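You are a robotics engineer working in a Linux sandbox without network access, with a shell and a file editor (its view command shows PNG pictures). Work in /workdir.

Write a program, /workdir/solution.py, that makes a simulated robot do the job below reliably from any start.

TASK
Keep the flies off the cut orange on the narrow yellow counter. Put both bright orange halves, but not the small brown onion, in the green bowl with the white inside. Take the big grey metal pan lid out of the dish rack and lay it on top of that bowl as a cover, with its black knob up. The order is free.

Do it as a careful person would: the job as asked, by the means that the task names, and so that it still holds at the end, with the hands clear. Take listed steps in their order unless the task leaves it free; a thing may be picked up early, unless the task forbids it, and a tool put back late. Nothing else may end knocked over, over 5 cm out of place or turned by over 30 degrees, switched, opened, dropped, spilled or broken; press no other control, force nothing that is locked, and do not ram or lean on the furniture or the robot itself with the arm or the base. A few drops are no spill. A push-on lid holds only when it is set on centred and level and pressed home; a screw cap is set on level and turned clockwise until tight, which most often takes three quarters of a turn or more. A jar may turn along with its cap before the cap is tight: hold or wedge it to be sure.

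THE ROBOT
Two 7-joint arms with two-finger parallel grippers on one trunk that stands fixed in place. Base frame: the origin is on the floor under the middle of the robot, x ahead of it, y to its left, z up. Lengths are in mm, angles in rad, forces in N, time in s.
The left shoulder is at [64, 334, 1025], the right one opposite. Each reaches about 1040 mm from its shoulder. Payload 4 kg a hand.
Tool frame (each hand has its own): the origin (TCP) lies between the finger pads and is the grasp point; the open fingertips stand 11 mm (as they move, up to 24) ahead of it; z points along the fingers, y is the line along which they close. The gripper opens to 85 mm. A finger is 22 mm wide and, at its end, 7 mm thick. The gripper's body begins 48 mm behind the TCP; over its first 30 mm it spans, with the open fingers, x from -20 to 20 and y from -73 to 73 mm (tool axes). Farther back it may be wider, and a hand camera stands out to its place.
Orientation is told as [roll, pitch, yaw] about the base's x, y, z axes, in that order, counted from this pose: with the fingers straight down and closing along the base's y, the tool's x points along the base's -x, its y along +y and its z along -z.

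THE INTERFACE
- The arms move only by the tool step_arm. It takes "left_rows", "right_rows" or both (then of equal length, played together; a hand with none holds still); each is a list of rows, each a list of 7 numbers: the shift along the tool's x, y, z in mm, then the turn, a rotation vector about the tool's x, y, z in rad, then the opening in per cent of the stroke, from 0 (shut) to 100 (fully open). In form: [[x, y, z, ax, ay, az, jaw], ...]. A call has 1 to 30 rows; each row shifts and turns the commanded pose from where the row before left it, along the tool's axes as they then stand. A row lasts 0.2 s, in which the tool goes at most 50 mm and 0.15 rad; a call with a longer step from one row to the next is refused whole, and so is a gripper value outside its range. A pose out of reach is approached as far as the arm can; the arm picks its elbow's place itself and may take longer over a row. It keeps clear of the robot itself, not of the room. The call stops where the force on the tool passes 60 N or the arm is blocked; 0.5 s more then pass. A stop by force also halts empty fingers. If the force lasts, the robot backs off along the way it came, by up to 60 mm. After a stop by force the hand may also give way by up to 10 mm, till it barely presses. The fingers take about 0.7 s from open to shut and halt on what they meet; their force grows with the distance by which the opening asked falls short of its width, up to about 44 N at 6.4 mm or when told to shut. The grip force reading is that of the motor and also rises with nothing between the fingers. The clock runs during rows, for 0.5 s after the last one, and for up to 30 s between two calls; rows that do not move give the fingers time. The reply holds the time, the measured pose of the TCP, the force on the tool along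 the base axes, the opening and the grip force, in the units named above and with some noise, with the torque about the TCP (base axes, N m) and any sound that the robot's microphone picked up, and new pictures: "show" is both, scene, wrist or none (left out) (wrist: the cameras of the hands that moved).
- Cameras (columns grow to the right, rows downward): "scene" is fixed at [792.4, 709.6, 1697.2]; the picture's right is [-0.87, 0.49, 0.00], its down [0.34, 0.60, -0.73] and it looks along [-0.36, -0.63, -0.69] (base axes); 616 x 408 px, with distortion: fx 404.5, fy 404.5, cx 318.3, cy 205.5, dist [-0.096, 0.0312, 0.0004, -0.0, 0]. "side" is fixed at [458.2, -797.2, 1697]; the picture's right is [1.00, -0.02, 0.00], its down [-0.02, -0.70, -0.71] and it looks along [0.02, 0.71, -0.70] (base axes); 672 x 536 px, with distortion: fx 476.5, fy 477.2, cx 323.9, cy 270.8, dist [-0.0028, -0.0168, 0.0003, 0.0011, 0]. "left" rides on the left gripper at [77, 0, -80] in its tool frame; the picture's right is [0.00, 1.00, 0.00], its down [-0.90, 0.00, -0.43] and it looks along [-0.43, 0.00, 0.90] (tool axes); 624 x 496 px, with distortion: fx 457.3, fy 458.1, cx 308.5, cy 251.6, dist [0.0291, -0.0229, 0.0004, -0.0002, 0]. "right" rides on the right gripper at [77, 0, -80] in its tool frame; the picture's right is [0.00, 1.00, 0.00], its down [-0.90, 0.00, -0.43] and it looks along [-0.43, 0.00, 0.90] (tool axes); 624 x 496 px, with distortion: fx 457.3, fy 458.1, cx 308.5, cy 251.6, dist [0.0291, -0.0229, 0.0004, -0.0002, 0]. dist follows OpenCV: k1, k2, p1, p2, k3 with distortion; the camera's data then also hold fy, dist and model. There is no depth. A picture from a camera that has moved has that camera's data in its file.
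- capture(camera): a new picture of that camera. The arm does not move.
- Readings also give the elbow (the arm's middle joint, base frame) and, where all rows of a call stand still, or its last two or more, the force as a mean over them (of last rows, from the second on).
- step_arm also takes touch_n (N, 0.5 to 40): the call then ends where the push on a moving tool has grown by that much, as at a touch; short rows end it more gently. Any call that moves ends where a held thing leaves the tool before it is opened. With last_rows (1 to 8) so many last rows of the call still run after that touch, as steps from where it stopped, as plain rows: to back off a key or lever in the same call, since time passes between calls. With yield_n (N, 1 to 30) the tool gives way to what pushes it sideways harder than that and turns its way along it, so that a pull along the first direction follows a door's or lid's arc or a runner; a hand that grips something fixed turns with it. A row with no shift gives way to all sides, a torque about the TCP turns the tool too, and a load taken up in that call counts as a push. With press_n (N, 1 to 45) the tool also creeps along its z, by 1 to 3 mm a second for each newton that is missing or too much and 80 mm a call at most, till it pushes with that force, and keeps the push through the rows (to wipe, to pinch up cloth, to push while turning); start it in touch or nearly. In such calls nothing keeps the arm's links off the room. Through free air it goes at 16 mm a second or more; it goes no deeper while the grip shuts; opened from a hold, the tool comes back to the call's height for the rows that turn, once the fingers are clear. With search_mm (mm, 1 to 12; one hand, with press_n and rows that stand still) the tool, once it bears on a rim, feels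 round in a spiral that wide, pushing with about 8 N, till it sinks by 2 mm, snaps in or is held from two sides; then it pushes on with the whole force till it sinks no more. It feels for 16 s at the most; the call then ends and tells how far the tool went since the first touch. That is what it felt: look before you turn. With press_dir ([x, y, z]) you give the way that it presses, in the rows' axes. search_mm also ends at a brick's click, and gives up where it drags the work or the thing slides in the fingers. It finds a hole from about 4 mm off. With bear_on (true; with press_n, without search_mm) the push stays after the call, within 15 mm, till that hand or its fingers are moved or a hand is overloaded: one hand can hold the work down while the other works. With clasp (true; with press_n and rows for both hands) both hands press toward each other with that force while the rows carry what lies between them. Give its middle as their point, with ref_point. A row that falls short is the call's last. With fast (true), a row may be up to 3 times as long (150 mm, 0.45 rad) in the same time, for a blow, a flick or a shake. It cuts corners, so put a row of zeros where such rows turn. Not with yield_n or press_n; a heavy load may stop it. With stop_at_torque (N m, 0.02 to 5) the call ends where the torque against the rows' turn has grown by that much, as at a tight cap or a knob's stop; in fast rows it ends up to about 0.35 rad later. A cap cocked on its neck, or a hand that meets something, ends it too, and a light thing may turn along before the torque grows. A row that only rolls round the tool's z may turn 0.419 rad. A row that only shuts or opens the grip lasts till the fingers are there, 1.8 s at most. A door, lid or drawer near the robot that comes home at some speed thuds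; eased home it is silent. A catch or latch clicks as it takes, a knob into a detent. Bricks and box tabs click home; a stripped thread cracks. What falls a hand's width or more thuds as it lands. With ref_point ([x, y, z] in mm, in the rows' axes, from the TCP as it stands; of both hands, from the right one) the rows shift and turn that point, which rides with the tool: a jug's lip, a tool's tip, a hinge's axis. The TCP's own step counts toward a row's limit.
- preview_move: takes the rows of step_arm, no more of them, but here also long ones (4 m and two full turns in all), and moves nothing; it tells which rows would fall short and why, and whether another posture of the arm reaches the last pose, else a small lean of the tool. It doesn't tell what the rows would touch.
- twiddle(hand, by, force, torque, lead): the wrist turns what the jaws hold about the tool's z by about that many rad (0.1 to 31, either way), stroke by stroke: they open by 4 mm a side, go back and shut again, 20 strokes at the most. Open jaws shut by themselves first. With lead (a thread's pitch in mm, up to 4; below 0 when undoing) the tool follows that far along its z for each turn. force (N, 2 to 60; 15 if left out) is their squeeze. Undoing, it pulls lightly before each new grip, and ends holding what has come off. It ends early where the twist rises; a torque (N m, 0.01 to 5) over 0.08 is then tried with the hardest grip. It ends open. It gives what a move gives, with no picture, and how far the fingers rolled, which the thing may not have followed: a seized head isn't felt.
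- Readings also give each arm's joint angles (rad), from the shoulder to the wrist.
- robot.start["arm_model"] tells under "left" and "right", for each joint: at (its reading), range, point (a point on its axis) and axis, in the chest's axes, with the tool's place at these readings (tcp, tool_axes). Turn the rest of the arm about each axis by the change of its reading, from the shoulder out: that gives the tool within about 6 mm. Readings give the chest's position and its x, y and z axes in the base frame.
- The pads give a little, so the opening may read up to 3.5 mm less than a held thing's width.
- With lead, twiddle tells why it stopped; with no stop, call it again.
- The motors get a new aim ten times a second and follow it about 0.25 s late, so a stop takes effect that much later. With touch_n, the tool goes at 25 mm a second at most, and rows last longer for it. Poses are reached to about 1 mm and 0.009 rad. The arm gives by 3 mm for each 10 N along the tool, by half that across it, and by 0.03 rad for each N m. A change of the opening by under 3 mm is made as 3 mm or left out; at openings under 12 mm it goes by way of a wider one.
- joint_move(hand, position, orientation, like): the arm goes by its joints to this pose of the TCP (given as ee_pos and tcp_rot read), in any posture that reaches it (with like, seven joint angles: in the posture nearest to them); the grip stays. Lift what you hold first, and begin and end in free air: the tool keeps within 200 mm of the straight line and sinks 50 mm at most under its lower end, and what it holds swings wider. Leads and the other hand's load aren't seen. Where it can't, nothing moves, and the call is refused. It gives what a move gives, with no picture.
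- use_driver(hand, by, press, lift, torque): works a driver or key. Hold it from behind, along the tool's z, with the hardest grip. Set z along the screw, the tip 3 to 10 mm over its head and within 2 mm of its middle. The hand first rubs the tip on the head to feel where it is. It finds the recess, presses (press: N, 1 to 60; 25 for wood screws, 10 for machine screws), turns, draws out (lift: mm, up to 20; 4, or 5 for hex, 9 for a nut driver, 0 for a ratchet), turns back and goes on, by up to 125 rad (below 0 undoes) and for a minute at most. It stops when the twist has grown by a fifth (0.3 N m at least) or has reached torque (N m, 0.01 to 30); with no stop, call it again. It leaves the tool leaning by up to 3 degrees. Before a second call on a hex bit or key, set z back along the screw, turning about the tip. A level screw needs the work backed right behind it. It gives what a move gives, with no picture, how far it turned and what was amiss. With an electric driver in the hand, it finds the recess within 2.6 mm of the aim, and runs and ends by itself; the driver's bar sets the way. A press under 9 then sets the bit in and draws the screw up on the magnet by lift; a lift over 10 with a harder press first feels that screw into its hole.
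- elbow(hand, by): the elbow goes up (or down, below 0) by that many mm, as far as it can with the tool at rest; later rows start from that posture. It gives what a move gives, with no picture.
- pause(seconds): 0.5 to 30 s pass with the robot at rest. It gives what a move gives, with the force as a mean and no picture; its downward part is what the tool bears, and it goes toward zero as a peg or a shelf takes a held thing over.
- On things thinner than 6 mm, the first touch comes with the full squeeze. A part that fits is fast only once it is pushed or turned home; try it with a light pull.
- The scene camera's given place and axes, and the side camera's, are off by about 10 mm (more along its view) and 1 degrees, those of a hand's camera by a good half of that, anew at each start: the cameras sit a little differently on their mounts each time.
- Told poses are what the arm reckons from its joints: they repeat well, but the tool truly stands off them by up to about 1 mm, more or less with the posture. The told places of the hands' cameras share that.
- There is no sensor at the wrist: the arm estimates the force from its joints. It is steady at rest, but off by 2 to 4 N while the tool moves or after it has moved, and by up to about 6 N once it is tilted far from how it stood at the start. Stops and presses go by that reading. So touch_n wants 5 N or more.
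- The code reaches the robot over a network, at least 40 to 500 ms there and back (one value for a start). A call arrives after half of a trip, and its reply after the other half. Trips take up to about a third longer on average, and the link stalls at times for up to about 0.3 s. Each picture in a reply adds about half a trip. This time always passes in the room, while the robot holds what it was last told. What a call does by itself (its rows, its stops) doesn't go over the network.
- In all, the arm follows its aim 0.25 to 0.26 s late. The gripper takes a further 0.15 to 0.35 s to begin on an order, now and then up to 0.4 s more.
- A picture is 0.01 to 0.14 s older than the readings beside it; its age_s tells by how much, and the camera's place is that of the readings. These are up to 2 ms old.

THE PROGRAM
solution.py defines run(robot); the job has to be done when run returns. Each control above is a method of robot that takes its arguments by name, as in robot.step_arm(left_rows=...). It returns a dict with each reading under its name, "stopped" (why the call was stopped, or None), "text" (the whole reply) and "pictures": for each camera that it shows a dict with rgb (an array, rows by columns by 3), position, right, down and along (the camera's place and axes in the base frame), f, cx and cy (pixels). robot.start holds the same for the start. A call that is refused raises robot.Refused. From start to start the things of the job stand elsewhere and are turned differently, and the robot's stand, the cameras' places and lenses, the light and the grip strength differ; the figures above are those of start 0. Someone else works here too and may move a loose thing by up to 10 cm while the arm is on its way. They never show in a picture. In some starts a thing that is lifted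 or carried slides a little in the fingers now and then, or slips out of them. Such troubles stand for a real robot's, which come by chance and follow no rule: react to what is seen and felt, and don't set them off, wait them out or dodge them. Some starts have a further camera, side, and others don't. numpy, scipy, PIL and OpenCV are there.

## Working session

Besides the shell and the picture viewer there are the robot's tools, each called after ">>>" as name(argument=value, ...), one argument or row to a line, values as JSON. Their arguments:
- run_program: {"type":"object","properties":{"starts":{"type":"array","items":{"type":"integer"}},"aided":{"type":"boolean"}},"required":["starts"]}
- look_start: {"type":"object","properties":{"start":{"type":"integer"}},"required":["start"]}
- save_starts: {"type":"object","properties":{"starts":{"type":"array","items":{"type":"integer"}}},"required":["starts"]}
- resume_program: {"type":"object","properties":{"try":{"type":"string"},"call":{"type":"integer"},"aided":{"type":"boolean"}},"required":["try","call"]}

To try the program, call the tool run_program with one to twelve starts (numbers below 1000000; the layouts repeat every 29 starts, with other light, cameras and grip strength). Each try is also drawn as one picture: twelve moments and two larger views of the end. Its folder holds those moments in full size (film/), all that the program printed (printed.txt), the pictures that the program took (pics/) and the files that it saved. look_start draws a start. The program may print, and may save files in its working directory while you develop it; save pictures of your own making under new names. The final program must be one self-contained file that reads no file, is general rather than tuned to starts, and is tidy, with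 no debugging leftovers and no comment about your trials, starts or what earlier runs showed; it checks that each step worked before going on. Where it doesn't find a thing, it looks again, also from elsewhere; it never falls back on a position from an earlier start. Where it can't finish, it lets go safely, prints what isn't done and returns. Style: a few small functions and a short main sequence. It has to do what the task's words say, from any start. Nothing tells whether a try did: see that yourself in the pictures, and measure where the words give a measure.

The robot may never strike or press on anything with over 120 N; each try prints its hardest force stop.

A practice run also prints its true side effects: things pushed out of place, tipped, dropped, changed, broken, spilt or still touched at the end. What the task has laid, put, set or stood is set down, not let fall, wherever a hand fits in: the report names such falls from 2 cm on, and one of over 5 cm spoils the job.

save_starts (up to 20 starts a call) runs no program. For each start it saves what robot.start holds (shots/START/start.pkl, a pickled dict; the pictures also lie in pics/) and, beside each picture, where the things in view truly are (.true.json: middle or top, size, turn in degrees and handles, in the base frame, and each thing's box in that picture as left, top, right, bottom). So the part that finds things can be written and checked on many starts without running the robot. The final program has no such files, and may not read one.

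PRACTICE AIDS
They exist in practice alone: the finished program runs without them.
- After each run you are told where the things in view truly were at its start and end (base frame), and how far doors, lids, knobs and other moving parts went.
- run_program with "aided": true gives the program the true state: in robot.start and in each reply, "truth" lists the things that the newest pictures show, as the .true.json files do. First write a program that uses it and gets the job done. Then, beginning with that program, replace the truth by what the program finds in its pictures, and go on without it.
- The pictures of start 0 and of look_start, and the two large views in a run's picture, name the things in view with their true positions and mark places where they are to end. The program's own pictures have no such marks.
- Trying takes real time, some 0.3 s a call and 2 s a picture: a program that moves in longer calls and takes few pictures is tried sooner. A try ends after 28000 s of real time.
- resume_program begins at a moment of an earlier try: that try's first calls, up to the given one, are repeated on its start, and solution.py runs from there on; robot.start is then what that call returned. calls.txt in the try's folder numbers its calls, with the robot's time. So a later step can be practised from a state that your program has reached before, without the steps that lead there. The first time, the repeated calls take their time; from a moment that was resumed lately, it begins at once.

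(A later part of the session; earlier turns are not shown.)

```bash
cd /workdir && sed -n 330,640p solution.py
```

```text
        gaps = [outer @ (centre - view.origin) + (ONION_R if kind == "onion" else extent(outer, axis, HALF_R))]
        if kind != "tilted":
            return np.concatenate(gaps + [np.full(len(inner), 4.0)])
        gaps.append(inner @ (centre - view.origin) + extent(inner, axis, FLESH_R, dome=False))
        gaps.append(np.full(8, (x[4] - 49) / 12) if in_bowl else np.full(50, x[4] - extent(-UP, axis, HALF_R) - 1))
        return np.concatenate(gaps)

    def cost(fit, kind):
        doubt = 0.6 * ((kind == "onion") != brown)
        if kind == "tilted":
            axis = pose(kind, fit.x)[1]
            facing = axis @ unit(sight)
            shows_right = facing > -0.3 if len(inner) > 50 * scale else facing < 0.35
            can_rest = fit.x[4] < 90 if in_bowl else axis[2] < 0.2
            doubt += 0.12 + 0.1 * min(1 + axis[2], 0.3) if shows_right and can_rest else np.inf
        return fit.cost + doubt * len(outer)

    outer, inner = near(*peel, 0.5), near(*flesh, 0.1)
    if len(outer) < 60 * scale:
        return None
    leans = [(0, 0)] + [heading(angle)[:2] * lean for angle in range(0, 360, 60) for lean in (0.5, 1.3)]
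    guesses = [("onion", start[:2]), ("dome up", start[:2])] + [("tilted", [*start[:2], *lean, 40]) for lean in leans]
    fits = [(least_squares(misfit, x, args=(kind,), loss="cauchy", f_scale=0.8, max_nfev=40), kind) for kind, x in guesses]
    fit, kind = min(fits, key=lambda pair: cost(*pair))
    if (np.abs(fit.fun[:len(outer)]) < 2.5).sum() < 55 * scale:
        return None
    centre, axis = pose(kind, fit.x)
    ring = view.project(centre) + [heading(angle)[:2] * scale * (HALF_R + 4) for angle in range(0, 360, 10)]
    seen = map_coordinates(view.free, ring.T[::-1], order=0).mean() - 0.2 * unit(sight)[2]
    return Fruit("onion" if kind == "onion" else "half", centre, axis, seen)


def fruit_in(view, scene):
    """The onion and the orange halves on the counter or in the bowl, as far as this view shows them."""
    bright, pale, hue = shades(view)
    hue = hue / scene.peel  # about 1.3 on the onion, 1.7 on the flesh and 2.4 on the counter
    ringed = filled((hue > 0.5) & (hue < 1.12) & (pale < 0.3) & (bright > 0.015), 300, convex=True) > 0
    hue[ringed & (hue > 1.28) & (hue < 1.7) & (pale < 0.07)] = 1.7  # shaded flesh is told by its ring of peel
    skin = (hue > 0.5) & (hue < 1.47) & (pale < 0.3) & (bright > 0.015)
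    fleshy = (hue >= 1.47) & (hue < 2.05) & (pale < 0.3) & (bright > 0.1)
    body = filled(skin | (filled(fleshy & (pale < 0.07), 100) > 0), 300)
    cut = filled(fleshy * body, 100)
    peel = tangents(view, body, view.free)
    flesh = tangents(view, cut, view.free * cv2.dilate(np.uint8(skin & (hue < 1.33)), np.ones((7, 7), np.uint8)))
    depth = cv2.distanceTransform(body, cv2.DIST_L2, 5)
    while depth.max() > 10:
        v, u = map(int, np.unravel_index(depth.argmax(), depth.shape))
        core = hue[cv2.circle(0 * body, (u, v), int(0.8 * depth[v, u]), 1, -1) > 0]
        cv2.circle(depth, (u, v), int(1.6 * depth[v, u]), 0, -1)
        spot = view.on_level((u, v), COUNTER + 30)[0]
        if scene.front - 10 < spot[0] < scene.back + 10:
            brown = np.mean((core > 1.14) & (core < 1.47)) > 0.6
            yield fit_fruit(view, (u, v), peel, flesh, brown, apart(spot, scene.bowl) < BOWL_R)


def find_fruit(views, scene):
    """All fruit in these views; of two sightings of the same thing the fuller one is kept."""
    kept = []
    for fruit in sorted((f for view in views for f in fruit_in(view, scene) if f), key=lambda f: -f.seen):
        if all(apart(fruit.centre, other.centre) > 32 for other in kept):
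            kept.append(fruit)
    return kept


# ---------------------------------------------------------------- moving

# The open hand as balls: x, y, z in the tool's axes, and the radius.
HAND = np.array([(x, side * y, z, r) for side in (-1, 1) for x, y, z, r in (
    (-6, 46, 6, 6), (6, 46, 6, 6), (0, 50, -8, 11), (0, 55, -24, 14), (0, 58, -48, 18), (0, 25, -68, 24),
    (58, 28, -135, 22))] + [(80, 0, -88, 17), (-47, 0, -85, 16), (-47, 0, -110, 16)]
    + [(0, 0, z, 42) for z in range(-110, -320, -40)], float)


class Arm:
    """One arm. lane is the x at which it has room to turn its hand around."""

    def __init__(self, robot, hand):
        self.robot, self.hand = robot, hand
        self.side = 1 if hand == "left" else -1
        self.jaws, self.lane = OPEN, 500.0
        self.mount = self.peel = self.taken_at = None
        self.tried = []
        self.read(robot.start)

    def read(self, reply):
        roll, pitch, yaw = np.degrees(reply[self.hand + "_tcp_rot"])
        self.pose = Pose(np.array(reply[self.hand + "_ee_pos"], float), pitch, yaw)
        self.tool = turned(pitch, yaw, roll)
        self.width, self.squeeze = reply[self.hand + "_width"], reply[self.hand + "_grip_force"]
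        return reply

    def holds(self):
        return self.squeeze > 3 and self.width > self.jaws + 1

    def twist(self, pose):
        """The yaw counted from the middle of the wrist's range, whose ends lie at plus and minus 180."""
        return (pose.yaw - bearing(pose.pos - SHOULDER[self.hand])) % 360 - 180

    def swing(self, start, goal):
        """The change of yaw from start to goal that stays within the wrist's range."""
        shoulder, plain = SHOULDER[self.hand], (goal.yaw - start.yaw + 180) % 360 - 180
        if abs(plain) < 5:
            return plain
        return self.twist(goal) - self.twist(start) + bearing(goal.pos - shoulder) - bearing(start.pos - shoulder)

    def route(self, goal, start=None):
        """The poses on the way to goal: a wide turn is made in the lane, with the fingers pointing down."""
        start = start or self.pose
        if abs(self.swing(start, goal)) < 60:
            return [goal]
        middle = (start.pos + goal.pos) / 2
        middle[0] = min(middle[0], self.lane)
        ends = [Pose(middle, 0, end.yaw + bearing(middle - SHOULDER[self.hand]) - bearing(end.pos - SHOULDER[self.hand]))
                for end in (start, goal)]
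        return ends + [goal]

    def steps(self, poses, step, turn):
        """The way through these poses, cut into steps of at most this length and turn."""
        for start, goal in zip(poses, poses[1:]):
            shift, angles = goal.pos - start.pos, np.array([goal.pitch - start.pitch, self.swing(start, goal)])
            count = int(max(np.linalg.norm(shift) / step, np.linalg.norm(angles) / turn)) + 1
            for share in np.arange(1, count + 1) / count:
                yield Pose(start.pos + shift * share, *([start.pitch, start.yaw] + angles * share))

    def rows(self, poses, step, turn):
        rows, pos, tool = [], self.pose.pos, self.tool
        for pose in self.steps([self.pose, *poses], step, turn):
            new = turned(pose.pitch, pose.yaw)
            turning = Rotation.from_matrix(tool.T @ new).as_rotvec()
            rows.append([*(tool.T @ (pose.pos - pos)).tolist(), *turning.tolist(), self.jaws / OPEN * 100])
            pos, tool = pose.pos, new
        return rows

    def play(self, rows, **options):
        for first in range(0, len(rows), 30):
            reply = self.read(self.robot.step_arm(**{self.hand + "_rows": rows[first:first + 30]}, **options))
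            if reply["stopped"]:
                return reply["stopped"]
        return None

    def reaches(self, poses):
        reply = self.robot.preview_move(**{self.hand + "_rows": self.rows(poses, 300, 35)})
        return not reply.get(self.hand + " hand would fall short")

    def move(self, *poses, step=35):
        stopped = self.play(self.rows(poses, step, 7.5))
        goal = poses[-1]
        askew = Rotation.from_matrix(self.tool.T @ turned(goal.pitch, goal.yaw)).magnitude()
        if stopped or np.linalg.norm(self.pose.pos - goal.pos) > 8 or askew > 0.1:
            raise Trouble(stopped or f"the {self.hand} hand fell short")

    def travel(self, goal, step=35):
        self.move(*self.route(goal), step=step)

    def feel_to(self, goal, force=8):
        """Moves slowly till it is there or touches something, and stops pushing. Tells how far it stayed short."""
        touched = self.play(self.rows([goal], 5, 2), touch_n=force)
        short = self.pose.pos - goal.pos
        if not touched and np.linalg.norm(short) > 3:
            self.play(self.rows([shifted(self.pose, short)], 30, 5))
        return float(np.linalg.norm(short))

    def set_jaws(self, width):
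        self.jaws = width
        self.play([[0, 0, 0, 0, 0, 0, width / OPEN * 100]] * 3)

    def home(self):
        """Goes to a posture in the middle of the joints' ranges."""
        try:
            self.read(self.robot.joint_move(hand=self.hand, position=[400.0, self.side * 334.0, 1200.0],
                                            orientation=[0.0, 0.0, -0.6], like=[0, 0.1, 0, 1.3, 0, 1.8, 2.55 * -self.side]))
        except self.robot.Refused as refusal:
            print("Going on from here:", refusal)

    def look(self):
        picture = self.robot.capture(camera=self.hand)["pictures"][self.hand]
        return View(picture, self.pose.pos, self.tool, self.width, np.zeros(4) if self.mount is None else self.mount)

    def look_from(self, poses):
        """Pictures from those of the poses that are in reach. The first lot also settles the camera's mount."""
        views = []
        for pose in poses:
            if self.reaches(self.route(pose)):
                self.travel(pose, step=45)
                views.append(self.look())
        if not views:
            raise Trouble("no place to look from is in reach")
        if self.mount is None:
            self.mount = find_mount(views)
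        return [view.mounted(self.mount) for view in views]


def obstacles(scene, but=None):
    """The things on the counter as upright cylinders: the middle of the top, and the radius."""
    things = [(scene.bowl, BOWL_R)]
    for fruit in scene.fruit:
        if fruit is not but:
            things.append((fruit.centre + UP * extent(UP, fruit.axis, HALF_R), HALF_R))
    return things


def clearance(pose, things, wall, shape=HAND):
    """The least gap between the hand and these things or the wall behind the counter."""
    balls = pose.pos + shape[:, :3] @ turned(pose.pitch, pose.yaw).T
    gaps = np.where(balls[:, 2] > COUNTER + 20, wall + 20, wall) - balls[:, 0]
    for top, radius in things:
        aside = np.linalg.norm(balls[:, :2] - top[:2], axis=1) - radius
        gaps = np.minimum(gaps, np.hypot(np.maximum(aside, 0), np.maximum(balls[:, 2] - top[2], 0)))
    return (gaps - shape[:, 3]).min()


def best_pose(arm, options, things, wall, above):
    """Of these pairs of cost and pose, a cheap one that leaves room and is reached by way of above(pose)."""
    def worth(cost, pose):
        outward = abs(arm.twist(pose)) if pose.pitch < 0 else 180 - abs(arm.twist(pose))
        awkward = max(abs(arm.twist(pose)) - 155, 0) + (max(abs(outward - 115) - 25, 0) if abs(pose.pitch) > 15 else 0)
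        room = min(clearance(backed(pose, by), things, wall) for by in (0, 30, 60))
        return min(room, 20) + 5 * min(room, 0) - cost - awkward - abs(arm.swing(arm.pose, pose)) / 40

    options = [(cost, pose) for cost, pose in options if abs(arm.twist(pose)) < 168]
    for _, pose in sorted(options, key=lambda option: -worth(*option))[:30]:
        if clearance(pose, things, wall) > -6 and arm.reaches(arm.route(above(pose)) + [pose]):
            return pose
    raise Trouble("no pose with room for the hand is in reach")


def let_go(arm, width, rise=0):
    """Opens the fingers, lifts them by rise and slides them off what they held."""
    arm.taken_at = None
    arm.set_jaws(width)
    arm.play(arm.rows([shifted(arm.pose, rise * UP), shifted(backed(arm.pose, 35), (rise + 10) * UP)], 8, 5))
    arm.jaws = OPEN


def draw_back(arm):
    """Takes the empty hand up and toward the robot, with its fingers down."""
    clear = raised(backed(arm.pose, 20), max(arm.pose.pos[2] + 30, RIM + 50))
    upright = Pose(np.array([min(clear.pos[0] - 20, arm.lane), clear.pos[1], clear.pos[2] + 20]), 0, clear.yaw)
    arm.play(arm.rows([clear, upright], 25, 7.5))


def recover(arm, lift):
    """Sets down what the hand still holds where it was taken, coming from lift above that, and goes home."""
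    if arm.taken_at and arm.holds():
        above = shifted(arm.taken_at, lift)
        try:
            arm.move(raised(arm.pose, max(arm.pose.pos[2], above.pos[2])), step=20)
            arm.travel(above, step=20)
            arm.feel_to(arm.taken_at)
        except Trouble as trouble:
            print("Setting it down here:", trouble)
            arm.feel_to(raised(arm.pose, COUNTER + 30))
    let_go(arm, OPEN)
    draw_back(arm)
    arm.home()


# ---------------------------------------------------------------- the orange

SURVEY = [Pose(np.array([505.0, -130.0, 1170.0]), 0, 0), Pose(np.array([510.0, -370.0, 1170.0]), 0, -28),
          Pose(np.array([490.0, -600.0, 1160.0]), -4, -55)]
WIDER_SURVEY = [Pose(np.array([450.0, 0.0, 1150.0]), 0, 15), Pose(np.array([520.0, -250.0, 1130.0]), 0, -15),
                Pose(np.array([520.0, -490.0, 1130.0]), 0, -45), Pose(np.array([490.0, -720.0, 1130.0]), -15, -70)]
HOLD = 67.0
TIPS_IN = 14.0
MOST_PITCH = 65.0


def halves(scene, in_bowl):
    found = [fruit for fruit in scene.fruit
             if fruit.kind == "half" and fruit.seen > 0.8 and (apart(fruit.centre, scene.bowl) < BOWL_R) == in_bowl]
    return sorted(found, key=lambda half: apart(half.centre, scene.bowl))


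def survey(arm):
    """Looks along the counter, and again from elsewhere if the bowl or a half is missing."""
    views, scene = [], None
    for poses in (SURVEY, WIDER_SURVEY):
        views += arm.look_from(poses[::-1] if arm.pose.pos[1] < poses[1].pos[1] else poses)
        bowl, arm.peel = find_bowl(views), arm.peel or find_peel(views)
        if bowl is not None and arm.peel:
            scene = Scene(bowl, [], *find_counter(views), arm.peel)
            scene = scene._replace(fruit=find_fruit(views, scene))
            arm.lane = (scene.front + scene.back) / 2
            if sum(fruit.kind == "half" and fruit.seen > 0.9 for fruit in scene.fruit) == 2:
                break
    if scene is None:
        raise Trouble("the bowl or the orange was not found")
    return scene


def grip_at(half, pitch, yaw):
    """The pose that takes a half across the width of its cut face."""
    tool = turned(pitch, yaw)
    if tilt(half) < 60:
        return Pose(half.centre - 2 * heading(yaw) - tool @ [11 if pitch else 0, 0, tip_ahead(HOLD)], pitch, yaw)
    return Pose(half.centre + tool[:, 2] * (TIPS_IN - tip_ahead(HOLD)), pitch, yaw)


def look_again(arm, half, scene):
    """How far a close look puts the half from where it was seen. A slanting look tells only the sideways part."""
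    again = min(find_fruit([arm.look()], scene), key=lambda fruit: apart(fruit.centre, half.centre), default=None)
    if again is None or apart(again.centre, half.centre) > 24:
        raise Trouble("the half is no longer where it was seen")
    moved = at_height(again.centre - half.centre, 0)
    if again.kind != "half" or abs(tilt(again) - tilt(half)) > 20:
        return 0 * moved
    return moved if arm.pose.pitch > -15 else arm.tool[:, 1] * (moved @ arm.tool[:, 1])


def take(arm, half, grips, scene):
```

```bash
cd /workdir && sed -n 640,1000p solution.py
```

```text
def take(arm, half, grips, scene):
    """Closes the fingers on a half, in the best of these grips. Returns its centre in the tool's axes."""
    def above(pose):
        return shifted(backed(pose, 60), 50 * UP)

    def failures(pose):
        return sum(apart(pose.pos, old.pos) < 15 and abs(pose.pitch - old.pitch) < 5
                   and heading(pose.yaw) @ heading(old.yaw) > 0.95 for old in arm.tried)

    things = obstacles(scene, but=half)[apart(half.centre, scene.bowl) < BOWL_R:]
    poses = [(cost, grip_at(half, pitch, yaw)) for cost, pitch, yaw in grips]
    grip = best_pose(arm, [(cost + 10 * failures(pose), pose) for cost, pose in poses], things, scene.back, above)
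    arm.tried.append(grip)
    arm.move(*arm.route(above(grip)), backed(grip, 60))
    moved = look_again(arm, half, scene)
    if arm.feel_to(shifted(grip, moved)) > 10:
        raise Trouble("the fingers met something on the way to the half")
    for width in (64, 61, 58):
        arm.set_jaws(width)
        if arm.squeeze > 12 or arm.squeeze < 2:
            break
    if not arm.holds():
        raise Trouble("the fingers closed on nothing")
    arm.taken_at, arm.tried = arm.pose, []
    return arm.tool.T @ (half.centre + moved - arm.pose.pos)


def carry(arm, held, goal, things):
    """Brings the held half to goal, or over it, as low as leaves room for it and the hand all the way."""
    shape = np.vstack([HAND, [*held, HALF_R]])
    for z in max(arm.taken_at.pos[2] + 20, goal.pos[2]) + np.arange(0, 101, 10):
        start = raised(arm.pose, z)
        way = [start, *arm.route(raised(goal, z), start)]
        if all(clearance(pose, things, np.inf, shape) > 12 for pose in arm.steps(way, 15, 10)):
            break
    arm.move(*way, step=20)
    if not arm.holds():
        raise Trouble("the half slipped out")


def square_grip(half, yaw, cost):
    """Cost, pitch and yaw of a grip square to a cut face that is about level. One leaning toward a finger would tip."""
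    axis = half.axis if tilt(half) < 171 else -UP
    pitch = np.clip(-np.degrees(np.arcsin(axis @ heading(yaw))), -14, 14)
    return cost + 50 * abs(axis @ heading(yaw + 90)), pitch, yaw


def turning_grips(half, scene):
    """Triples of cost, pitch and yaw from which the hand can swing a half toward cut side up."""
    in_bowl = apart(half.centre, scene.bowl) < BOWL_R
    if 25 < tilt(half) < 155:
        return [(abs(off) - pitch / 5, pitch, bearing(half.axis) + off)
                for pitch in ((0,) if in_bowl else (0, -30)) for off in (0, -10, 10, -20, 20)]
    if in_bowl:
        return [square_grip(half, yaw, abs((half.centre - scene.bowl) @ heading(yaw + 90)) * 2) for yaw in range(0, 360, 10)]
    return [(pitch / 2, pitch, yaw) for pitch in ((-42, -35) if tilt(half) < 90 else (-25,)) for yaw in range(0, 360, 10)]


def turn_over(arm, half, scene):
    """Swings a half toward cut side up and lets go of it on a free spot, where it rolls onto its dome."""
    held = take(arm, half, turning_grips(half, scene), scene)
    lean = np.degrees(np.arctan2(half.axis @ heading(arm.pose.yaw), -half.axis[2]))
    pitch = min(MOST_PITCH, arm.pose.pitch + (lean if tilt(half) > 90 else 180))
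    things, options = obstacles(scene, but=half), []
    for y in half.centre[1] + np.arange(-400, 401, 25):
        rest = np.array([arm.lane + 5, y, COUNTER + HALF_R + 2])
        crossed = sum((top[1] - y) * (top[1] - half.centre[1]) < 0 for top, _ in things)
        far = max(apart(rest, SHOULDER[arm.hand]) - 590, 0) + max(y - max(scene.bowl[1], -150), 0) * 5
        for yaw in range(0, 360, 15):
            face = rest - heading(yaw) * (30 if tilt(half) < 90 else 0)
            room = min(apart(spot, top) - radius - HALF_R for top, radius in things for spot in (rest, face))
            options.append((apart(rest, half.centre) / 30 + max(35 - room, 0) * 2 + far / 5 + 5 * crossed,
                            Pose(face - turned(pitch, yaw) @ held, pitch, yaw)))
    goal = best_pose(arm, options, things, scene.back, lambda pose: shifted(pose, 30 * UP))
    carry(arm, held, shifted(goal, 18 * UP), things)
    arm.feel_to(goal)
    let_go(arm, OPEN)
    draw_back(arm)


def places_in_bowl(scene):
    """Triples of cost, yaw and the cut face's place as from the rim's middle, for the next half."""
    for first in halves(scene, in_bowl=True):
        way = bearing(scene.bowl - first.centre)
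        return [(cost, way + turn, 31 * heading(way) + (COUNTER + 57 - RIM) * UP)
                for cost, turn in ((0, 0), (2, 180), (8, -15), (8, 15))]
    reach = scene.bowl - SHOULDER["right"]
    return [(max(np.linalg.norm(reach) + 31 * abs(unit(reach) @ heading(yaw)) - 640, 0), yaw,
             25 * heading(yaw) + (COUNTER + 46 - RIM) * UP) for yaw in range(0, 360, 10)]


def put_in_bowl(arm, half, scene):
    """Sets a half in cut side up: the first to one side, the second opposite, over the first one's edge."""
    def above(pose):
        return raised(pose, RIM + 55)

    def best_place(bowl, held):
        options = [(cost, Pose(bowl + place - turned(0, yaw) @ held, 0, yaw)) for cost, yaw, place in places_in_bowl(scene)]
        return best_pose(arm, options, [], scene.back, above)

    bowl = scene.bowl
    planned = best_place(bowl, np.zeros(3)).yaw
    held = take(arm, half, [square_grip(half, planned + turn, abs(turn) / 10) for turn in range(-180, 180, 10)], scene)
    for _ in range(4):
        goal = best_place(bowl, held)
        carry(arm, held, above(goal), [])
        seen = find_bowl([arm.look()])
        if seen is None:
            seen = find_bowl(arm.look_from([shifted(arm.pose, 90 * UP - 60 * AHEAD)]))
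        if seen is None:
            break
        if apart(seen, bowl) < 10:
            goal = shifted(goal, (seen - bowl) / 2)
            arm.move(above(goal), shifted(goal, 30 * UP), step=15)
            arm.feel_to(goal)
            let_go(arm, 77)
            return draw_back(arm)
        bowl = seen
    raise Trouble("the bowl is no longer where it was seen")


def fill_bowl(arm, redo=False):
    """Works till both halves lie low in the bowl, and returns the scene then. With redo it empties the bowl first."""
    for _ in range(24):
        try:
            scene = survey(arm)
            inside, outside = halves(scene, in_bowl=True), halves(scene, in_bowl=False)
            top = max(inside, key=lambda half: half.centre[2], default=None)
            redo = top is not None and (redo or top.centre[2] > RIM + 8 or (len(inside) == 1 and tilt(top) < 120))
            if redo:
                turn_over(arm, top, scene)
            elif len(inside) >= 2:
                return scene
            elif not outside:
                raise Trouble("a half was not found")
            elif tilt(outside[0]) > 155 and apart(outside[0].centre, SHOULDER[arm.hand]) < 660:
                put_in_bowl(arm, outside[0], scene)
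            else:
                turn_over(arm, outside[0], scene)
        except Trouble as trouble:
            print("Trying again:", trouble)
            recover(arm, 95 * UP)
    raise Trouble("the halves are not both in the bowl")


# ---------------------------------------------------------------- the lid

RACK_AXIS = np.array([-np.cos(np.radians(15)), 0.0, -np.sin(np.radians(15))])
RACK_VIEWS = [Pose(np.array([450.0, y, 1100.0]), -40, -8) for y in (385.0, 440.0, 495.0)]
LID_LIFT = np.array([-40.0, 0.0, 150.0])
# This deep in the hand, the fingertips bear on the lid and keep it from swinging about the knob.
KNOB_IN_HAND = np.array([3.5, 0.0, 6.0])
# The knob rests on the rack's top wire, so the fingers reach in over that wire and push the lid off it.
OVER_WIRE = np.array([8.0, 0.0, -1.0])


def knob_pose(knob, pitch, yaw):
    return Pose(knob - turned(pitch, yaw) @ KNOB_IN_HAND, pitch, yaw)


def level_pose(knob):
    """The left hand's pose on the knob of a lid that lies level."""
    return knob_pose(knob, 62, bearing(knob - SHOULDER["left"]) + 205)


def knob_in_rack(arm):
    """The knob of the lid standing in the rack, or None."""
    arm.home()
    views = arm.look_from(RACK_VIEWS)
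    knob = find_knob(views, np.array([610.0, 430.0, 1030.0]), RACK_AXIS, (200, 70, 80))
    if knob is None:
        views = arm.look_from([shifted(pose, [40, 0, -20]) for pose in RACK_VIEWS])
        knob = find_knob(views, np.array([630.0, 430.0, 1030.0]), RACK_AXIS, (250, 90, 100))
    if knob is None:
        return None
    views = arm.look_from([Pose(knob + [-70, y, 30], -40, -5) for y in (45, -30)])
    return find_knob(views, knob, RACK_AXIS, (20, 20, 24))


def level_knob(arm, near, reach):
    """The knob of a lid that lies about level, within reach of this place; or None."""
    pose = raised(backed(level_pose(near), 20 + reach), RIM + 80 + reach)
    views = arm.look_from([shifted(pose, side * turned(pose.pitch, pose.yaw)[:, 1]) for side in (-35, 35)])
    return find_knob(views, near, UP, (reach, reach, 48), least=0.32) if len(views) == 2 else None


def take_lid(arm, left_at):
    """Takes the lid by its knob, from where it left the hand or else from the rack, and lifts it."""
    knob = None if left_at is None else level_knob(arm, at_height(left_at, RIM + 15), 110)
    if knob is not None:
        grip = level_pose(knob + 2 * UP)
    elif (knob := knob_in_rack(arm)) is not None:
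        grip, arm.lane = knob_pose(knob + OVER_WIRE, -40, 0), knob[0] - 70
    else:
        raise Trouble("the lid's knob was not found")
    arm.jaws = 50
    arm.move(*arm.route(backed(grip, 80)), backed(grip, 45), step=20)
    if arm.feel_to(grip) > 8:
        raise Trouble("the fingers met something on the way to the knob")
    arm.set_jaws(0)
    if not 24 < arm.width < 31:
        raise Trouble("the fingers missed the knob")
    arm.taken_at = grip
    arm.move(shifted(grip, LID_LIFT / 8), step=5)
    arm.move(shifted(grip, LID_LIFT), step=20)


def hold_aside(arm):
    """Holds the lid level and to the left, out of the other hand's way."""
    arm.move(raised(arm.pose, max(arm.pose.pos[2], RIM + 150)), step=15)
    arm.travel(level_pose(np.array([arm.lane + 15, 300.0, RIM + 205])), step=25)


def watch(arm, scene):
    """Takes the right hand to where its camera sees the bowl from low down."""
    for way in (60, 50, 70, 40, 80, 30, 90):
        pose = Pose(scene.bowl - 210 * heading(way) + 35 * UP, -50, way)
        poses = arm.route(shifted(pose, 60 * UP)) + [pose]
        if arm.reaches(poses):
            return arm.move(*poses)
    raise Trouble("no place to watch the bowl from is in reach")


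def lower_lid(left, right, scene):
    """Lowers the lid onto the bowl while the right hand's camera watches; it presses a half that stands up level."""
    def over(height):
        return level_pose(np.array([min(scene.bowl[0], scene.back + 33 - LID_R), scene.bowl[1], RIM + KNOB_HEIGHT + height]))

    def check():
        seen = find_wall(right.look(), scene)
        if seen is None or apart(seen, scene.bowl) > 20:
            raise Trouble("the bowl is no longer where it was seen")

    left.travel(over(100), step=25)
    check()
    left.move(over(35), step=15)
    check()
    left.feel_to(over(-10), 10)
    if left.holds() and left.pose.pos[2] > over(3).pos[2]:
        left.feel_to(over(-22), 22)
    check()


def lid_gap(left, right, scene):
    """Checks that the lid lies over the middle of the bowl, and tells how far above the rim it rests."""
    knob, bowl = level_knob(left, scene.bowl + KNOB_HEIGHT * UP, 40), find_wall(right.look(), scene)
    if knob is None or bowl is None or apart(knob, bowl) > 28 or knob[2] < RIM + KNOB_HEIGHT - 12:
        raise Trouble("the lid does not lie over the bowl")
    return knob[2] - RIM - KNOB_HEIGHT


def cover(left, right, scene):
    """Works till the lid lies level on the filled bowl."""
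    left_at, too_high = None, False
    for attempt in range(5):
        try:
            if not attempt:
                watch(right, scene)
            if not (left.taken_at and left.holds()):
                take_lid(left, left_at)
            left_at = left.pose.pos
            hold_aside(left)
            if attempt:
                scene, too_high = fill_bowl(right, too_high), False
                watch(right, scene)
            lower_lid(left, right, scene)
            left_at = left.pose.pos
            let_go(left, 52, rise=7)
            too_high = lid_gap(left, right, scene) > 5
            if too_high:
                raise Trouble("the lid rests on the orange")
            return
        except Trouble as trouble:
            print("Trying again:", trouble)
            if not (left.taken_at and left.holds()):
                left_at = left.pose.pos if left.taken_at else left_at
                let_go(left, OPEN)
    if left.taken_at:
        hold_aside(left)
    raise Trouble("the lid is not on the bowl")


def run(robot):
    left, right = Arm(robot, "left"), Arm(robot, "right")
    try:
        left.home()
        right.home()
        cover(left, right, fill_bowl(right))
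        print("Done: both halves are in the bowl, under the lid.")
    except (Trouble, robot.Refused) as trouble:
        print("Not done:", trouble)
    recover(left, LID_LIFT)
    recover(right, 95 * UP)
```

>>> run_program(
  starts=[2900,2932,2964,2994,3029,3062,3092,3122,3152,3182,3216,3246],
)

```text
start 2900: the program ran to its end; ended at 264 s after 147 calls; force stops 0; side effects: none; picture: runs/029_start2900/film.png
truly, at the start (base frame, mm): orange half middle [600.0, -339.0, 914.0], turned -68.0 degrees; enamel bowl middle [564.0, -142.0, 925.0], turned 179.0 degrees; orange half middle [580.0, -461.0, 914.0], turned -119.0 degrees; pan lid middle [605.0, 365.0, 1030.0], turned 180.0 degrees; salad bowl middle [705.0, 145.0, 1002.0], turned 0.0 degrees; dish soap bottle middle [735.0, -12.0, 1026.0], turned 0.0 degrees; mixing bowl middle [705.0, 145.0, 962.0], turned 0.0 degrees; onion middle [563.0, -571.0, 921.0], turned 0.0 degrees
truly, at the end (base frame, mm): orange half middle [549.0, -168.0, 924.0], turned 88.0 degrees; enamel bowl middle [565.0, -139.0, 925.0], turned 178.0 degrees; orange half middle [584.0, -113.0, 935.0], turned 125.0 degrees; pan lid middle [574.0, -141.0, 979.0], turned 163.0 degrees; left hutch door middle [726.0, -403.0, 1199.0], slid to 0.0 (shut 0.0, open 500.0); onion middle [563.0, -571.0, 921.0], turned 0.0 degrees; salad bowl middle [705.0, 145.0, 1002.0], turned 0.0 degrees; mixing bowl middle [705.0, 145.0, 962.0], turned 0.0 degrees
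truly, parts that move: left hutch door slides from 0 (shut) to 500 (open) mm: 0 at the start, 0 to 0 on the way, 0 at the end; counter drawer slides from 0 (shut) to 312 (open) mm: 45 at the start, 45 to 45 on the way, 45 at the end; right hutch door slides from 0 (shut) to 500 (open) mm: 0 at the start, 0 to 0 on the way, 0 at the end
Done: both halves are in the bowl, under the lid.

start 2932: the program ran to its end; ended at 325 s after 167 calls; force stops 0; side effects: none; picture: runs/029_start2932/film.png
truly, at the start (base frame, mm): orange half middle [541.0, -424.0, 914.0], turned 59.0 degrees; enamel bowl middle [547.0, -188.0, 925.0], turned 12.0 degrees; orange half middle [544.0, -634.0, 914.0], turned 172.0 degrees; pan lid middle [605.0, 415.0, 1030.0], turned 180.0 degrees; dish soap bottle middle [735.0, 38.0, 1026.0], turned 0.0 degrees; salad bowl middle [705.0, 195.0, 1002.0], turned 0.0 degrees; left hutch door middle [726.0, -353.0, 1199.0], slid to 0.0 (shut 0.0, open 500.0); mixing bowl middle [705.0, 195.0, 962.0], turned 0.0 degrees
truly, at the end (base frame, mm): orange half middle [573.0, -210.0, 923.0], turned -31.0 degrees; enamel bowl middle [547.0, -188.0, 925.0], turned 11.0 degrees; orange half middle [522.0, -168.0, 935.0], turned 129.0 degrees; pan lid middle [544.0, -191.0, 978.0], turned 157.0 degrees; left hutch door middle [726.0, -353.0, 1199.0], slid to 0.0 (shut 0.0, open 500.0); salad bowl middle [705.0, 195.0, 1002.0], turned 0.0 degrees; mixing bowl middle [705.0, 195.0, 962.0], turned 0.0 degrees
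truly, parts that move: left hutch door slides from 0 (shut) to 500 (open) mm: 0 at the start, 0 to 0 on the way, 0 at the end; counter drawer slides from 0 (shut) to 312 (open) mm: 45 at the start, 45 to 45 on the way, 45 at the end; right hutch door slides from 0 (shut) to 500 (open) mm: 0 at the start, 0 to 0 on the way, 0 at the end
Trying again: the half is no longer where it was seen
Done: both halves are in the bowl, under the lid.

start 2964: the program ran to its end; ended at 326 s after 186 calls; force stops 0; side effects: none; picture: runs/029_start2964/film.png
truly, at the start (base frame, mm): orange half middle [529.0, -231.0, 914.0], turned 48.0 degrees; enamel bowl middle [563.0, 26.0, 925.0], turned -164.0 degrees; orange half middle [589.0, -416.0, 914.0], turned -162.0 degrees; pan lid middle [605.0, 515.0, 1030.0], turned 180.0 degrees; left hutch door middle [726.0, -253.0, 1199.0], slid to 0.0 (shut 0.0, open 500.0); dish soap bottle middle [735.0, 138.0, 1026.0], turned 0.0 degrees; salad bowl middle [705.0, 295.0, 1002.0], turned 0.0 degrees
truly, at the end (base frame, mm): orange half middle [579.0, -3.0, 923.0], turned -28.0 degrees; enamel bowl middle [563.0, 26.0, 925.0], turned -164.0 degrees; orange half middle [546.0, 53.0, 935.0], turned 154.0 degrees; pan lid middle [560.0, 23.0, 979.0], turned 173.0 degrees; left hutch door middle [726.0, -253.0, 1199.0], slid to 0.0 (shut 0.0, open 500.0); salad bowl middle [705.0, 295.0, 1002.0], turned 0.0 degrees; onion middle [563.0, -527.0, 921.0], turned 0.0 degrees; mixing bowl middle [705.0, 295.0, 962.0], turned 0.0 degrees; dish soap bottle middle [735.0, 138.0, 1026.0], turned 0.0 degrees
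truly, parts that move: left hutch door slides from 0 (shut) to 500 (open) mm: 0 at the start, 0 to 0 on the way, 0 at the end; counter drawer slides from 0 (shut) to 312 (open) mm: 45 at the start, 45 to 45 on the way, 45 at the end; right hutch door slides from 0 (shut) to 500 (open) mm: 0 at the start, 0 to 0 on the way, 0 at the end
Trying again: the half is no longer where it was seen
Done: both halves are in the bowl, under the lid.

start 2994: the program ran to its end; ended at 284 s after 150 calls; force stops 0; side effects: none; picture: runs/029_start2994/film.png
truly, at the start (base frame, mm): orange half middle [668.0, -460.0, 914.0], turned 136.0 degrees; enamel bowl middle [579.0, -173.0, 925.0], turned 2.0 degrees; orange half middle [589.0, -806.0, 914.0], turned 73.0 degrees; pan lid middle [655.0, 415.0, 1030.0], turned 180.0 degrees; dish soap bottle middle [785.0, 38.0, 1026.0], turned 0.0 degrees; salad bowl middle [755.0, 195.0, 1002.0], turned 0.0 degrees; mixing bowl middle [755.0, 195.0, 962.0], turned 0.0 degrees
truly, at the end (base frame, mm): orange half middle [604.0, -192.0, 923.0], turned -119.0 degrees; enamel bowl middle [578.0, -172.0, 925.0], turned 2.0 degrees; orange half middle [553.0, -152.0, 937.0], turned -126.0 degrees; pan lid middle [579.0, -169.0, 978.0], turned 162.0 degrees; left hutch door middle [776.0, -353.0, 1199.0], slid to 0.0 (shut 0.0, open 500.0); salad bowl middle [755.0, 195.0, 1002.0], turned 0.0 degrees
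truly, parts that move: left hutch door slides from 0 (shut) to 500 (open) mm: 0 at the start, 0 to 0 on the way, 0 at the end; right hutch door slides from 0 (shut) to 500 (open) mm: 0 at the start, 0 to 0 on the way, 0 at the end; counter drawer slides from 0 (shut) to 312 (open) mm: 45 at the start, 45 to 45 on the way, 45 at the end
Done: both halves are in the bowl, under the lid.

start 3029: the program ran to its end; ended at 273 s after 149 calls; force stops 0; side effects: none; picture: runs/029_start3029/film.png
truly, at the start (base frame, mm): orange half middle [598.0, -375.0, 914.0], turned 112.0 degrees; enamel bowl middle [593.0, -183.0, 925.0], turned -85.0 degrees; orange half middle [644.0, -516.0, 914.0], turned 86.0 degrees; pan lid middle [655.0, 365.0, 1030.0], turned 180.0 degrees; left hutch door middle [776.0, -403.0, 1199.0], slid to 0.0 (shut 0.0, open 500.0); salad bowl middle [755.0, 145.0, 1002.0], turned 0.0 degrees
truly, at the end (base frame, mm): orange half middle [621.0, -198.0, 923.0], turned -109.0 degrees; enamel bowl middle [592.0, -183.0, 925.0], turned -85.0 degrees; orange half middle [565.0, -166.0, 936.0], turned -72.0 degrees; pan lid middle [591.0, -182.0, 978.0], turned 161.0 degrees; left hutch door middle [776.0, -403.0, 1199.0], slid to 0.0 (shut 0.0, open 500.0)
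truly, parts that move: left hutch door slides from 0 (shut) to 500 (open) mm: 0 at the start, 0 to 0 on the way, 0 at the end; counter drawer slides from 0 (shut) to 312 (open) mm: 45 at the start, 45 to 45 on the way, 45 at the end
Done: both halves are in the bowl, under the lid.

start 3062: the program ran to its end; ended at 401 s after 210 calls; force stops 0; side effects: none; picture: runs/029_start3062/film.png
truly, at the start (base frame, mm): orange half middle [680.0, -494.0, 914.0], turned 107.0 degrees; enamel bowl middle [601.0, -240.0, 925.0], turned 73.0 degrees; orange half middle [548.0, -587.0, 915.0], turned -91.0 degrees; pan lid middle [655.0, 415.0, 1030.0], turned 180.0 degrees; dish soap bottle middle [785.0, 38.0, 1026.0], turned 0.0 degrees; salad bowl middle [755.0, 195.0, 1002.0], turned 0.0 degrees; mixing bowl middle [755.0, 195.0, 962.0], turned 0.0 degrees
truly, at the end (base frame, mm): orange half middle [624.0, -216.0, 923.0], turned -130.0 degrees; enamel bowl middle [601.0, -240.0, 925.0], turned 73.0 degrees; orange half middle [580.0, -265.0, 935.0], turned 34.0 degrees; pan lid middle [602.0, -240.0, 978.0], turned 159.0 degrees; left hutch door middle [776.0, -353.0, 1199.0], slid to 0.0 (shut 0.0, open 500.0); salad bowl middle [755.0, 195.0, 1002.0], turned 0.0 degrees
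truly, parts that move: left hutch door slides from 0 (shut) to 500 (open) mm: 0 at the start, 0 to 0 on the way, 0 at the end; right hutch door slides from 0 (shut) to 500 (open) mm: 0 at the start, 0 to 0 on the way, 0 at the end; counter drawer slides from 0 (shut) to 312 (open) mm: 45 at the start, 45 to 45 on the way, 45 at the end
Trying again: stopped in row 5 (right hand): the held thing left the tool; the commanded pose is now the measured one
Trying again: stopped in row 5 (right hand): the held thing left the tool; the commanded pose is now the measured one
Trying again: stopped in row 17 (right hand): the held thing left the tool; the commanded pose is now the measured one
Done: both halves are in the bowl, under the lid.

start 3092: the program ran to its end; ended at 338 s after 165 calls; force stops 0; side effects: none; picture: runs/029_start3092/film.png
truly, at the start (base frame, mm): orange half middle [524.0, -431.0, 914.0], turned -172.0 degrees; enamel bowl middle [538.0, -147.0, 925.0], turned -3.0 degrees; orange half middle [506.0, -619.0, 914.0], turned 147.0 degrees; pan lid middle [605.0, 365.0, 1030.0], turned 180.0 degrees; left hutch door middle [726.0, -403.0, 1199.0], slid to 0.0 (shut 0.0, open 500.0); salad bowl middle [705.0, 145.0, 1002.0], turned 0.0 degrees; dish soap bottle middle [735.0, -12.0, 1026.0], turned 0.0 degrees; mixing bowl middle [705.0, 145.0, 962.0], turned 0.0 degrees
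truly, at the end (base frame, mm): orange half middle [554.0, -176.0, 923.0], turned 177.0 degrees; enamel bowl middle [538.0, -147.0, 925.0], turned -3.0 degrees; orange half middle [530.0, -116.0, 934.0], turned -168.0 degrees; pan lid middle [536.0, -150.0, 978.0], turned 160.0 degrees; left hutch door middle [726.0, -403.0, 1199.0], slid to 0.0 (shut 0.0, open 500.0); salad bowl middle [705.0, 145.0, 1002.0], turned 0.0 degrees; mixing bowl middle [705.0, 145.0, 962.0], turned 0.0 degrees
truly, parts that move: left hutch door slides from 0 (shut) to 500 (open) mm: 0 at the start, 0 to 0 on the way, 0 at the end; counter drawer slides from 0 (shut) to 312 (open) mm: 45 at the start, 45 to 45 on the way, 45 at the end; right hutch door slides from 0 (shut) to 500 (open) mm: 0 at the start, 0 to 0 on the way, 0 at the end
Trying again: the half is no longer where it was seen
Done: both halves are in the bowl, under the lid.

start 3122: the program ran to its end; ended at 281 s after 149 calls; force stops 0; side effects: none; picture: runs/029_start3122/film.png
truly, at the start (base frame, mm): orange half middle [565.0, -284.0, 914.0], turned -167.0 degrees; enamel bowl middle [561.0, -105.0, 925.0], turned 125.0 degrees; orange half middle [598.0, -415.0, 914.0], turned -6.0 degrees; pan lid middle [605.0, 415.0, 1030.0], turned 180.0 degrees; left hutch door middle [726.0, -353.0, 1199.0], slid to 0.0 (shut 0.0, open 500.0); salad bowl middle [705.0, 195.0, 1002.0], turned 0.0 degrees; onion middle [563.0, -503.0, 921.0], turned 0.0 degrees; dish soap bottle middle [735.0, 38.0, 1026.0], turned 0.0 degrees; mixing bowl middle [705.0, 195.0, 962.0], turned 0.0 degrees
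truly, at the end (base frame, mm): orange half middle [583.0, -130.0, 923.0], turned -166.0 degrees; enamel bowl middle [562.0, -106.0, 925.0], turned 125.0 degrees; orange half middle [542.0, -80.0, 936.0], turned -5.0 degrees; pan lid middle [560.0, -107.0, 978.0], turned 163.0 degrees; left hutch door middle [726.0, -353.0, 1199.0], slid to 0.0 (shut 0.0, open 500.0); onion middle [563.0, -503.0, 921.0], turned 0.0 degrees; salad bowl middle [705.0, 195.0, 1002.0], turned 0.0 degrees; mixing bowl middle [705.0, 195.0, 962.0], turned 0.0 degrees
truly, parts that move: left hutch door slides from 0 (shut) to 500 (open) mm: 0 at the start, 0 to 0 on the way, 0 at the end; counter drawer slides from 0 (shut) to 312 (open) mm: 45 at the start, 45 to 45 on the way, 45 at the end; right hutch door slides from 0 (shut) to 500 (open) mm: 0 at the start, 0 to 0 on the way, 0 at the end
Done: both halves are in the bowl, under the lid.

start 3152: the program ran to its end; ended at 322 s after 166 calls; force stops 0; side effects: none; picture: runs/029_start3152/film.png
truly, at the start (base frame, mm): orange half middle [682.0, -317.0, 914.0], turned 14.0 degrees; enamel bowl middle [587.0, -123.0, 925.0], turned 110.0 degrees; orange half middle [650.0, -452.0, 914.0], turned 39.0 degrees; pan lid middle [655.0, 465.0, 1030.0], turned 180.0 degrees; onion middle [613.0, -620.0, 921.0], turned 0.0 degrees
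truly, at the end (base frame, mm): orange half middle [602.0, -144.0, 924.0], turned 21.0 degrees; enamel bowl middle [584.0, -116.0, 925.0], turned 114.0 degrees; orange half middle [571.0, -87.0, 935.0], turned -29.0 degrees; pan lid middle [586.0, -114.0, 979.0], turned 165.0 degrees; left hutch door middle [776.0, -303.0, 1199.0], slid to 0.0 (shut 0.0, open 500.0); salad bowl middle [755.0, 245.0, 1002.0], turned 0.0 degrees; mixing bowl middle [755.0, 245.0, 962.0], turned 0.0 degrees
truly, parts that move: left hutch door slides from 0 (shut) to 500 (open) mm: 0 at the start, 0 to 0 on the way, 0 at the end; right hutch door slides from 0 (shut) to 500 (open) mm: 0 at the start, 0 to 0 on the way, 0 at the end; counter drawer slides from 0 (shut) to 312 (open) mm: 45 at the start, 45 to 45 on the way, 45 at the end
Trying again: the half is no longer where it was seen
Done: both halves are in the bowl, under the lid.

start 3182: the program ran to its end; ended at 325 s after 204 calls; force stops 0; side effects: none; picture: runs/029_start3182/film.png
truly, at the start (base frame, mm): orange half middle [526.0, -392.0, 914.0], turned 126.0 degrees; enamel bowl middle [563.0, -45.0, 925.0], turned -156.0 degrees; orange half middle [510.0, -551.0, 914.0], turned -70.0 degrees; pan lid middle [605.0, 465.0, 1030.0], turned 180.0 degrees; dish soap bottle middle [735.0, 88.0, 1026.0], turned 0.0 degrees; left hutch door middle [726.0, -303.0, 1199.0], slid to 0.0 (shut 0.0, open 500.0)
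truly, at the end (base frame, mm): orange half middle [578.0, -69.0, 923.0], turned -83.0 degrees; enamel bowl middle [561.0, -41.0, 925.0], turned -156.0 degrees; orange half middle [543.0, -14.0, 935.0], turned 33.0 degrees; pan lid middle [562.0, -42.0, 978.0], turned 169.0 degrees; left hutch door middle [726.0, -303.0, 1199.0], slid to 0.0 (shut 0.0, open 500.0); salad bowl middle [705.0, 245.0, 1002.0], turned 0.0 degrees; mixing bowl middle [705.0, 245.0, 962.0], turned 0.0 degrees
truly, parts that move: left hutch door slides from 0 (shut) to 500 (open) mm: 0 at the start, 0 to 0 on the way, 0 at the end; right hutch door slides from 0 (shut) to 500 (open) mm: 0 at the start, 0 to 0 on the way, 0 at the end; counter drawer slides from 0 (shut) to 312 (open) mm: 45 at the start, 45 to 45 on the way, 45 at the end
Trying again: the half is no longer where it was seen
Trying again: stopped in row 4 (right hand): the held thing left the tool; the commanded pose is now the measured one
Trying again: the half slipped out
Done: both halves are in the bowl, under the lid.

start 3216: the program ran to its end; ended at 455 s after 215 calls; force stops 0; side effects: none; picture: runs/029_start3216/film.png
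truly, at the start (base frame, mm): orange half middle [551.0, -536.0, 914.0], turned 92.0 degrees; enamel bowl middle [583.0, -356.0, 925.0], turned 45.0 degrees; orange half middle [534.0, -731.0, 914.0], turned -99.0 degrees; pan lid middle [605.0, 365.0, 1030.0], turned 180.0 degrees; dish soap bottle middle [735.0, -12.0, 1026.0], turned 0.0 degrees; salad bowl middle [705.0, 145.0, 1002.0], turned 0.0 degrees; mixing bowl middle [705.0, 145.0, 962.0], turned 0.0 degrees; left hutch door middle [726.0, -403.0, 1199.0], slid to 0.0 (shut 0.0, open 500.0)
truly, at the end (base frame, mm): orange half middle [597.0, -383.0, 923.0], turned 2.0 degrees; enamel bowl middle [581.0, -354.0, 925.0], turned 45.0 degrees; orange half middle [564.0, -327.0, 935.0], turned 111.0 degrees; pan lid middle [582.0, -351.0, 978.0], turned 154.0 degrees; left hutch door middle [726.0, -403.0, 1199.0], slid to 0.0 (shut 0.0, open 500.0); salad bowl middle [705.0, 145.0, 1002.0], turned 0.0 degrees; mixing bowl middle [705.0, 145.0, 962.0], turned 0.0 degrees
truly, parts that move: left hutch door slides from 0 (shut) to 500 (open) mm: 0 at the start, 0 to 0 on the way, 0 at the end; right hutch door slides from 0 (shut) to 500 (open) mm: 0 at the start, 0 to 0 on the way, 0 at the end; counter drawer slides from 0 (shut) to 312 (open) mm: 45 at the start, 45 to 45 on the way, 45 at the end
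Trying again: stopped in row 5 (right hand): the held thing left the tool; the commanded pose is now the measured one
Trying again: stopped in row 5 (right hand): the held thing left the tool; the commanded pose is now the measured one
Done: both halves are in the bowl, under the lid.

start 3246: the program ran to its end; ended at 316 s after 188 calls; force stops 0; side effects: none; picture: runs/029_start3246/film.png
truly, at the start (base frame, mm): orange half middle [506.0, -283.0, 914.0], turned 70.0 degrees; enamel bowl middle [558.0, -112.0, 925.0], turned 16.0 degrees; orange half middle [610.0, -414.0, 914.0], turned -161.0 degrees; pan lid middle [605.0, 415.0, 1030.0], turned 180.0 degrees; salad bowl middle [705.0, 195.0, 1002.0], turned 0.0 degrees; dish soap bottle middle [735.0, 38.0, 1026.0], turned 0.0 degrees; mixing bowl middle [705.0, 195.0, 962.0], turned 0.0 degrees; left hutch door middle [726.0, -353.0, 1199.0], slid to 0.0 (shut 0.0, open 500.0)
truly, at the end (base frame, mm): orange half middle [572.0, -142.0, 923.0], turned -36.0 degrees; enamel bowl middle [558.0, -112.0, 925.0], turned 15.0 degrees; orange half middle [544.0, -83.0, 935.0], turned 151.0 degrees; pan lid middle [557.0, -106.0, 978.0], turned 165.0 degrees; left hutch door middle [726.0, -353.0, 1199.0], slid to 0.0 (shut 0.0, open 500.0); onion middle [563.0, -550.0, 921.0], turned 0.0 degrees; salad bowl middle [705.0, 195.0, 1002.0], turned 0.0 degrees; mixing bowl middle [705.0, 195.0, 962.0], turned 0.0 degrees
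truly, parts that move: left hutch door slides from 0 (shut) to 500 (open) mm: 0 at the start, 0 to 0 on the way, 0 at the end; counter drawer slides from 0 (shut) to 312 (open) mm: 45 at the start, 45 to 45 on the way, 45 at the end; right hutch door slides from 0 (shut) to 500 (open) mm: 0 at the start, 0 to 0 on the way, 0 at the end
Trying again: stopped in row 5 (right hand): the held thing left the tool; the commanded pose is now the measured one
Trying again: stopped in row 11 (right hand): the held thing left the tool; the commanded pose is now the measured one
Done: both halves are in the bowl, under the lid.
```

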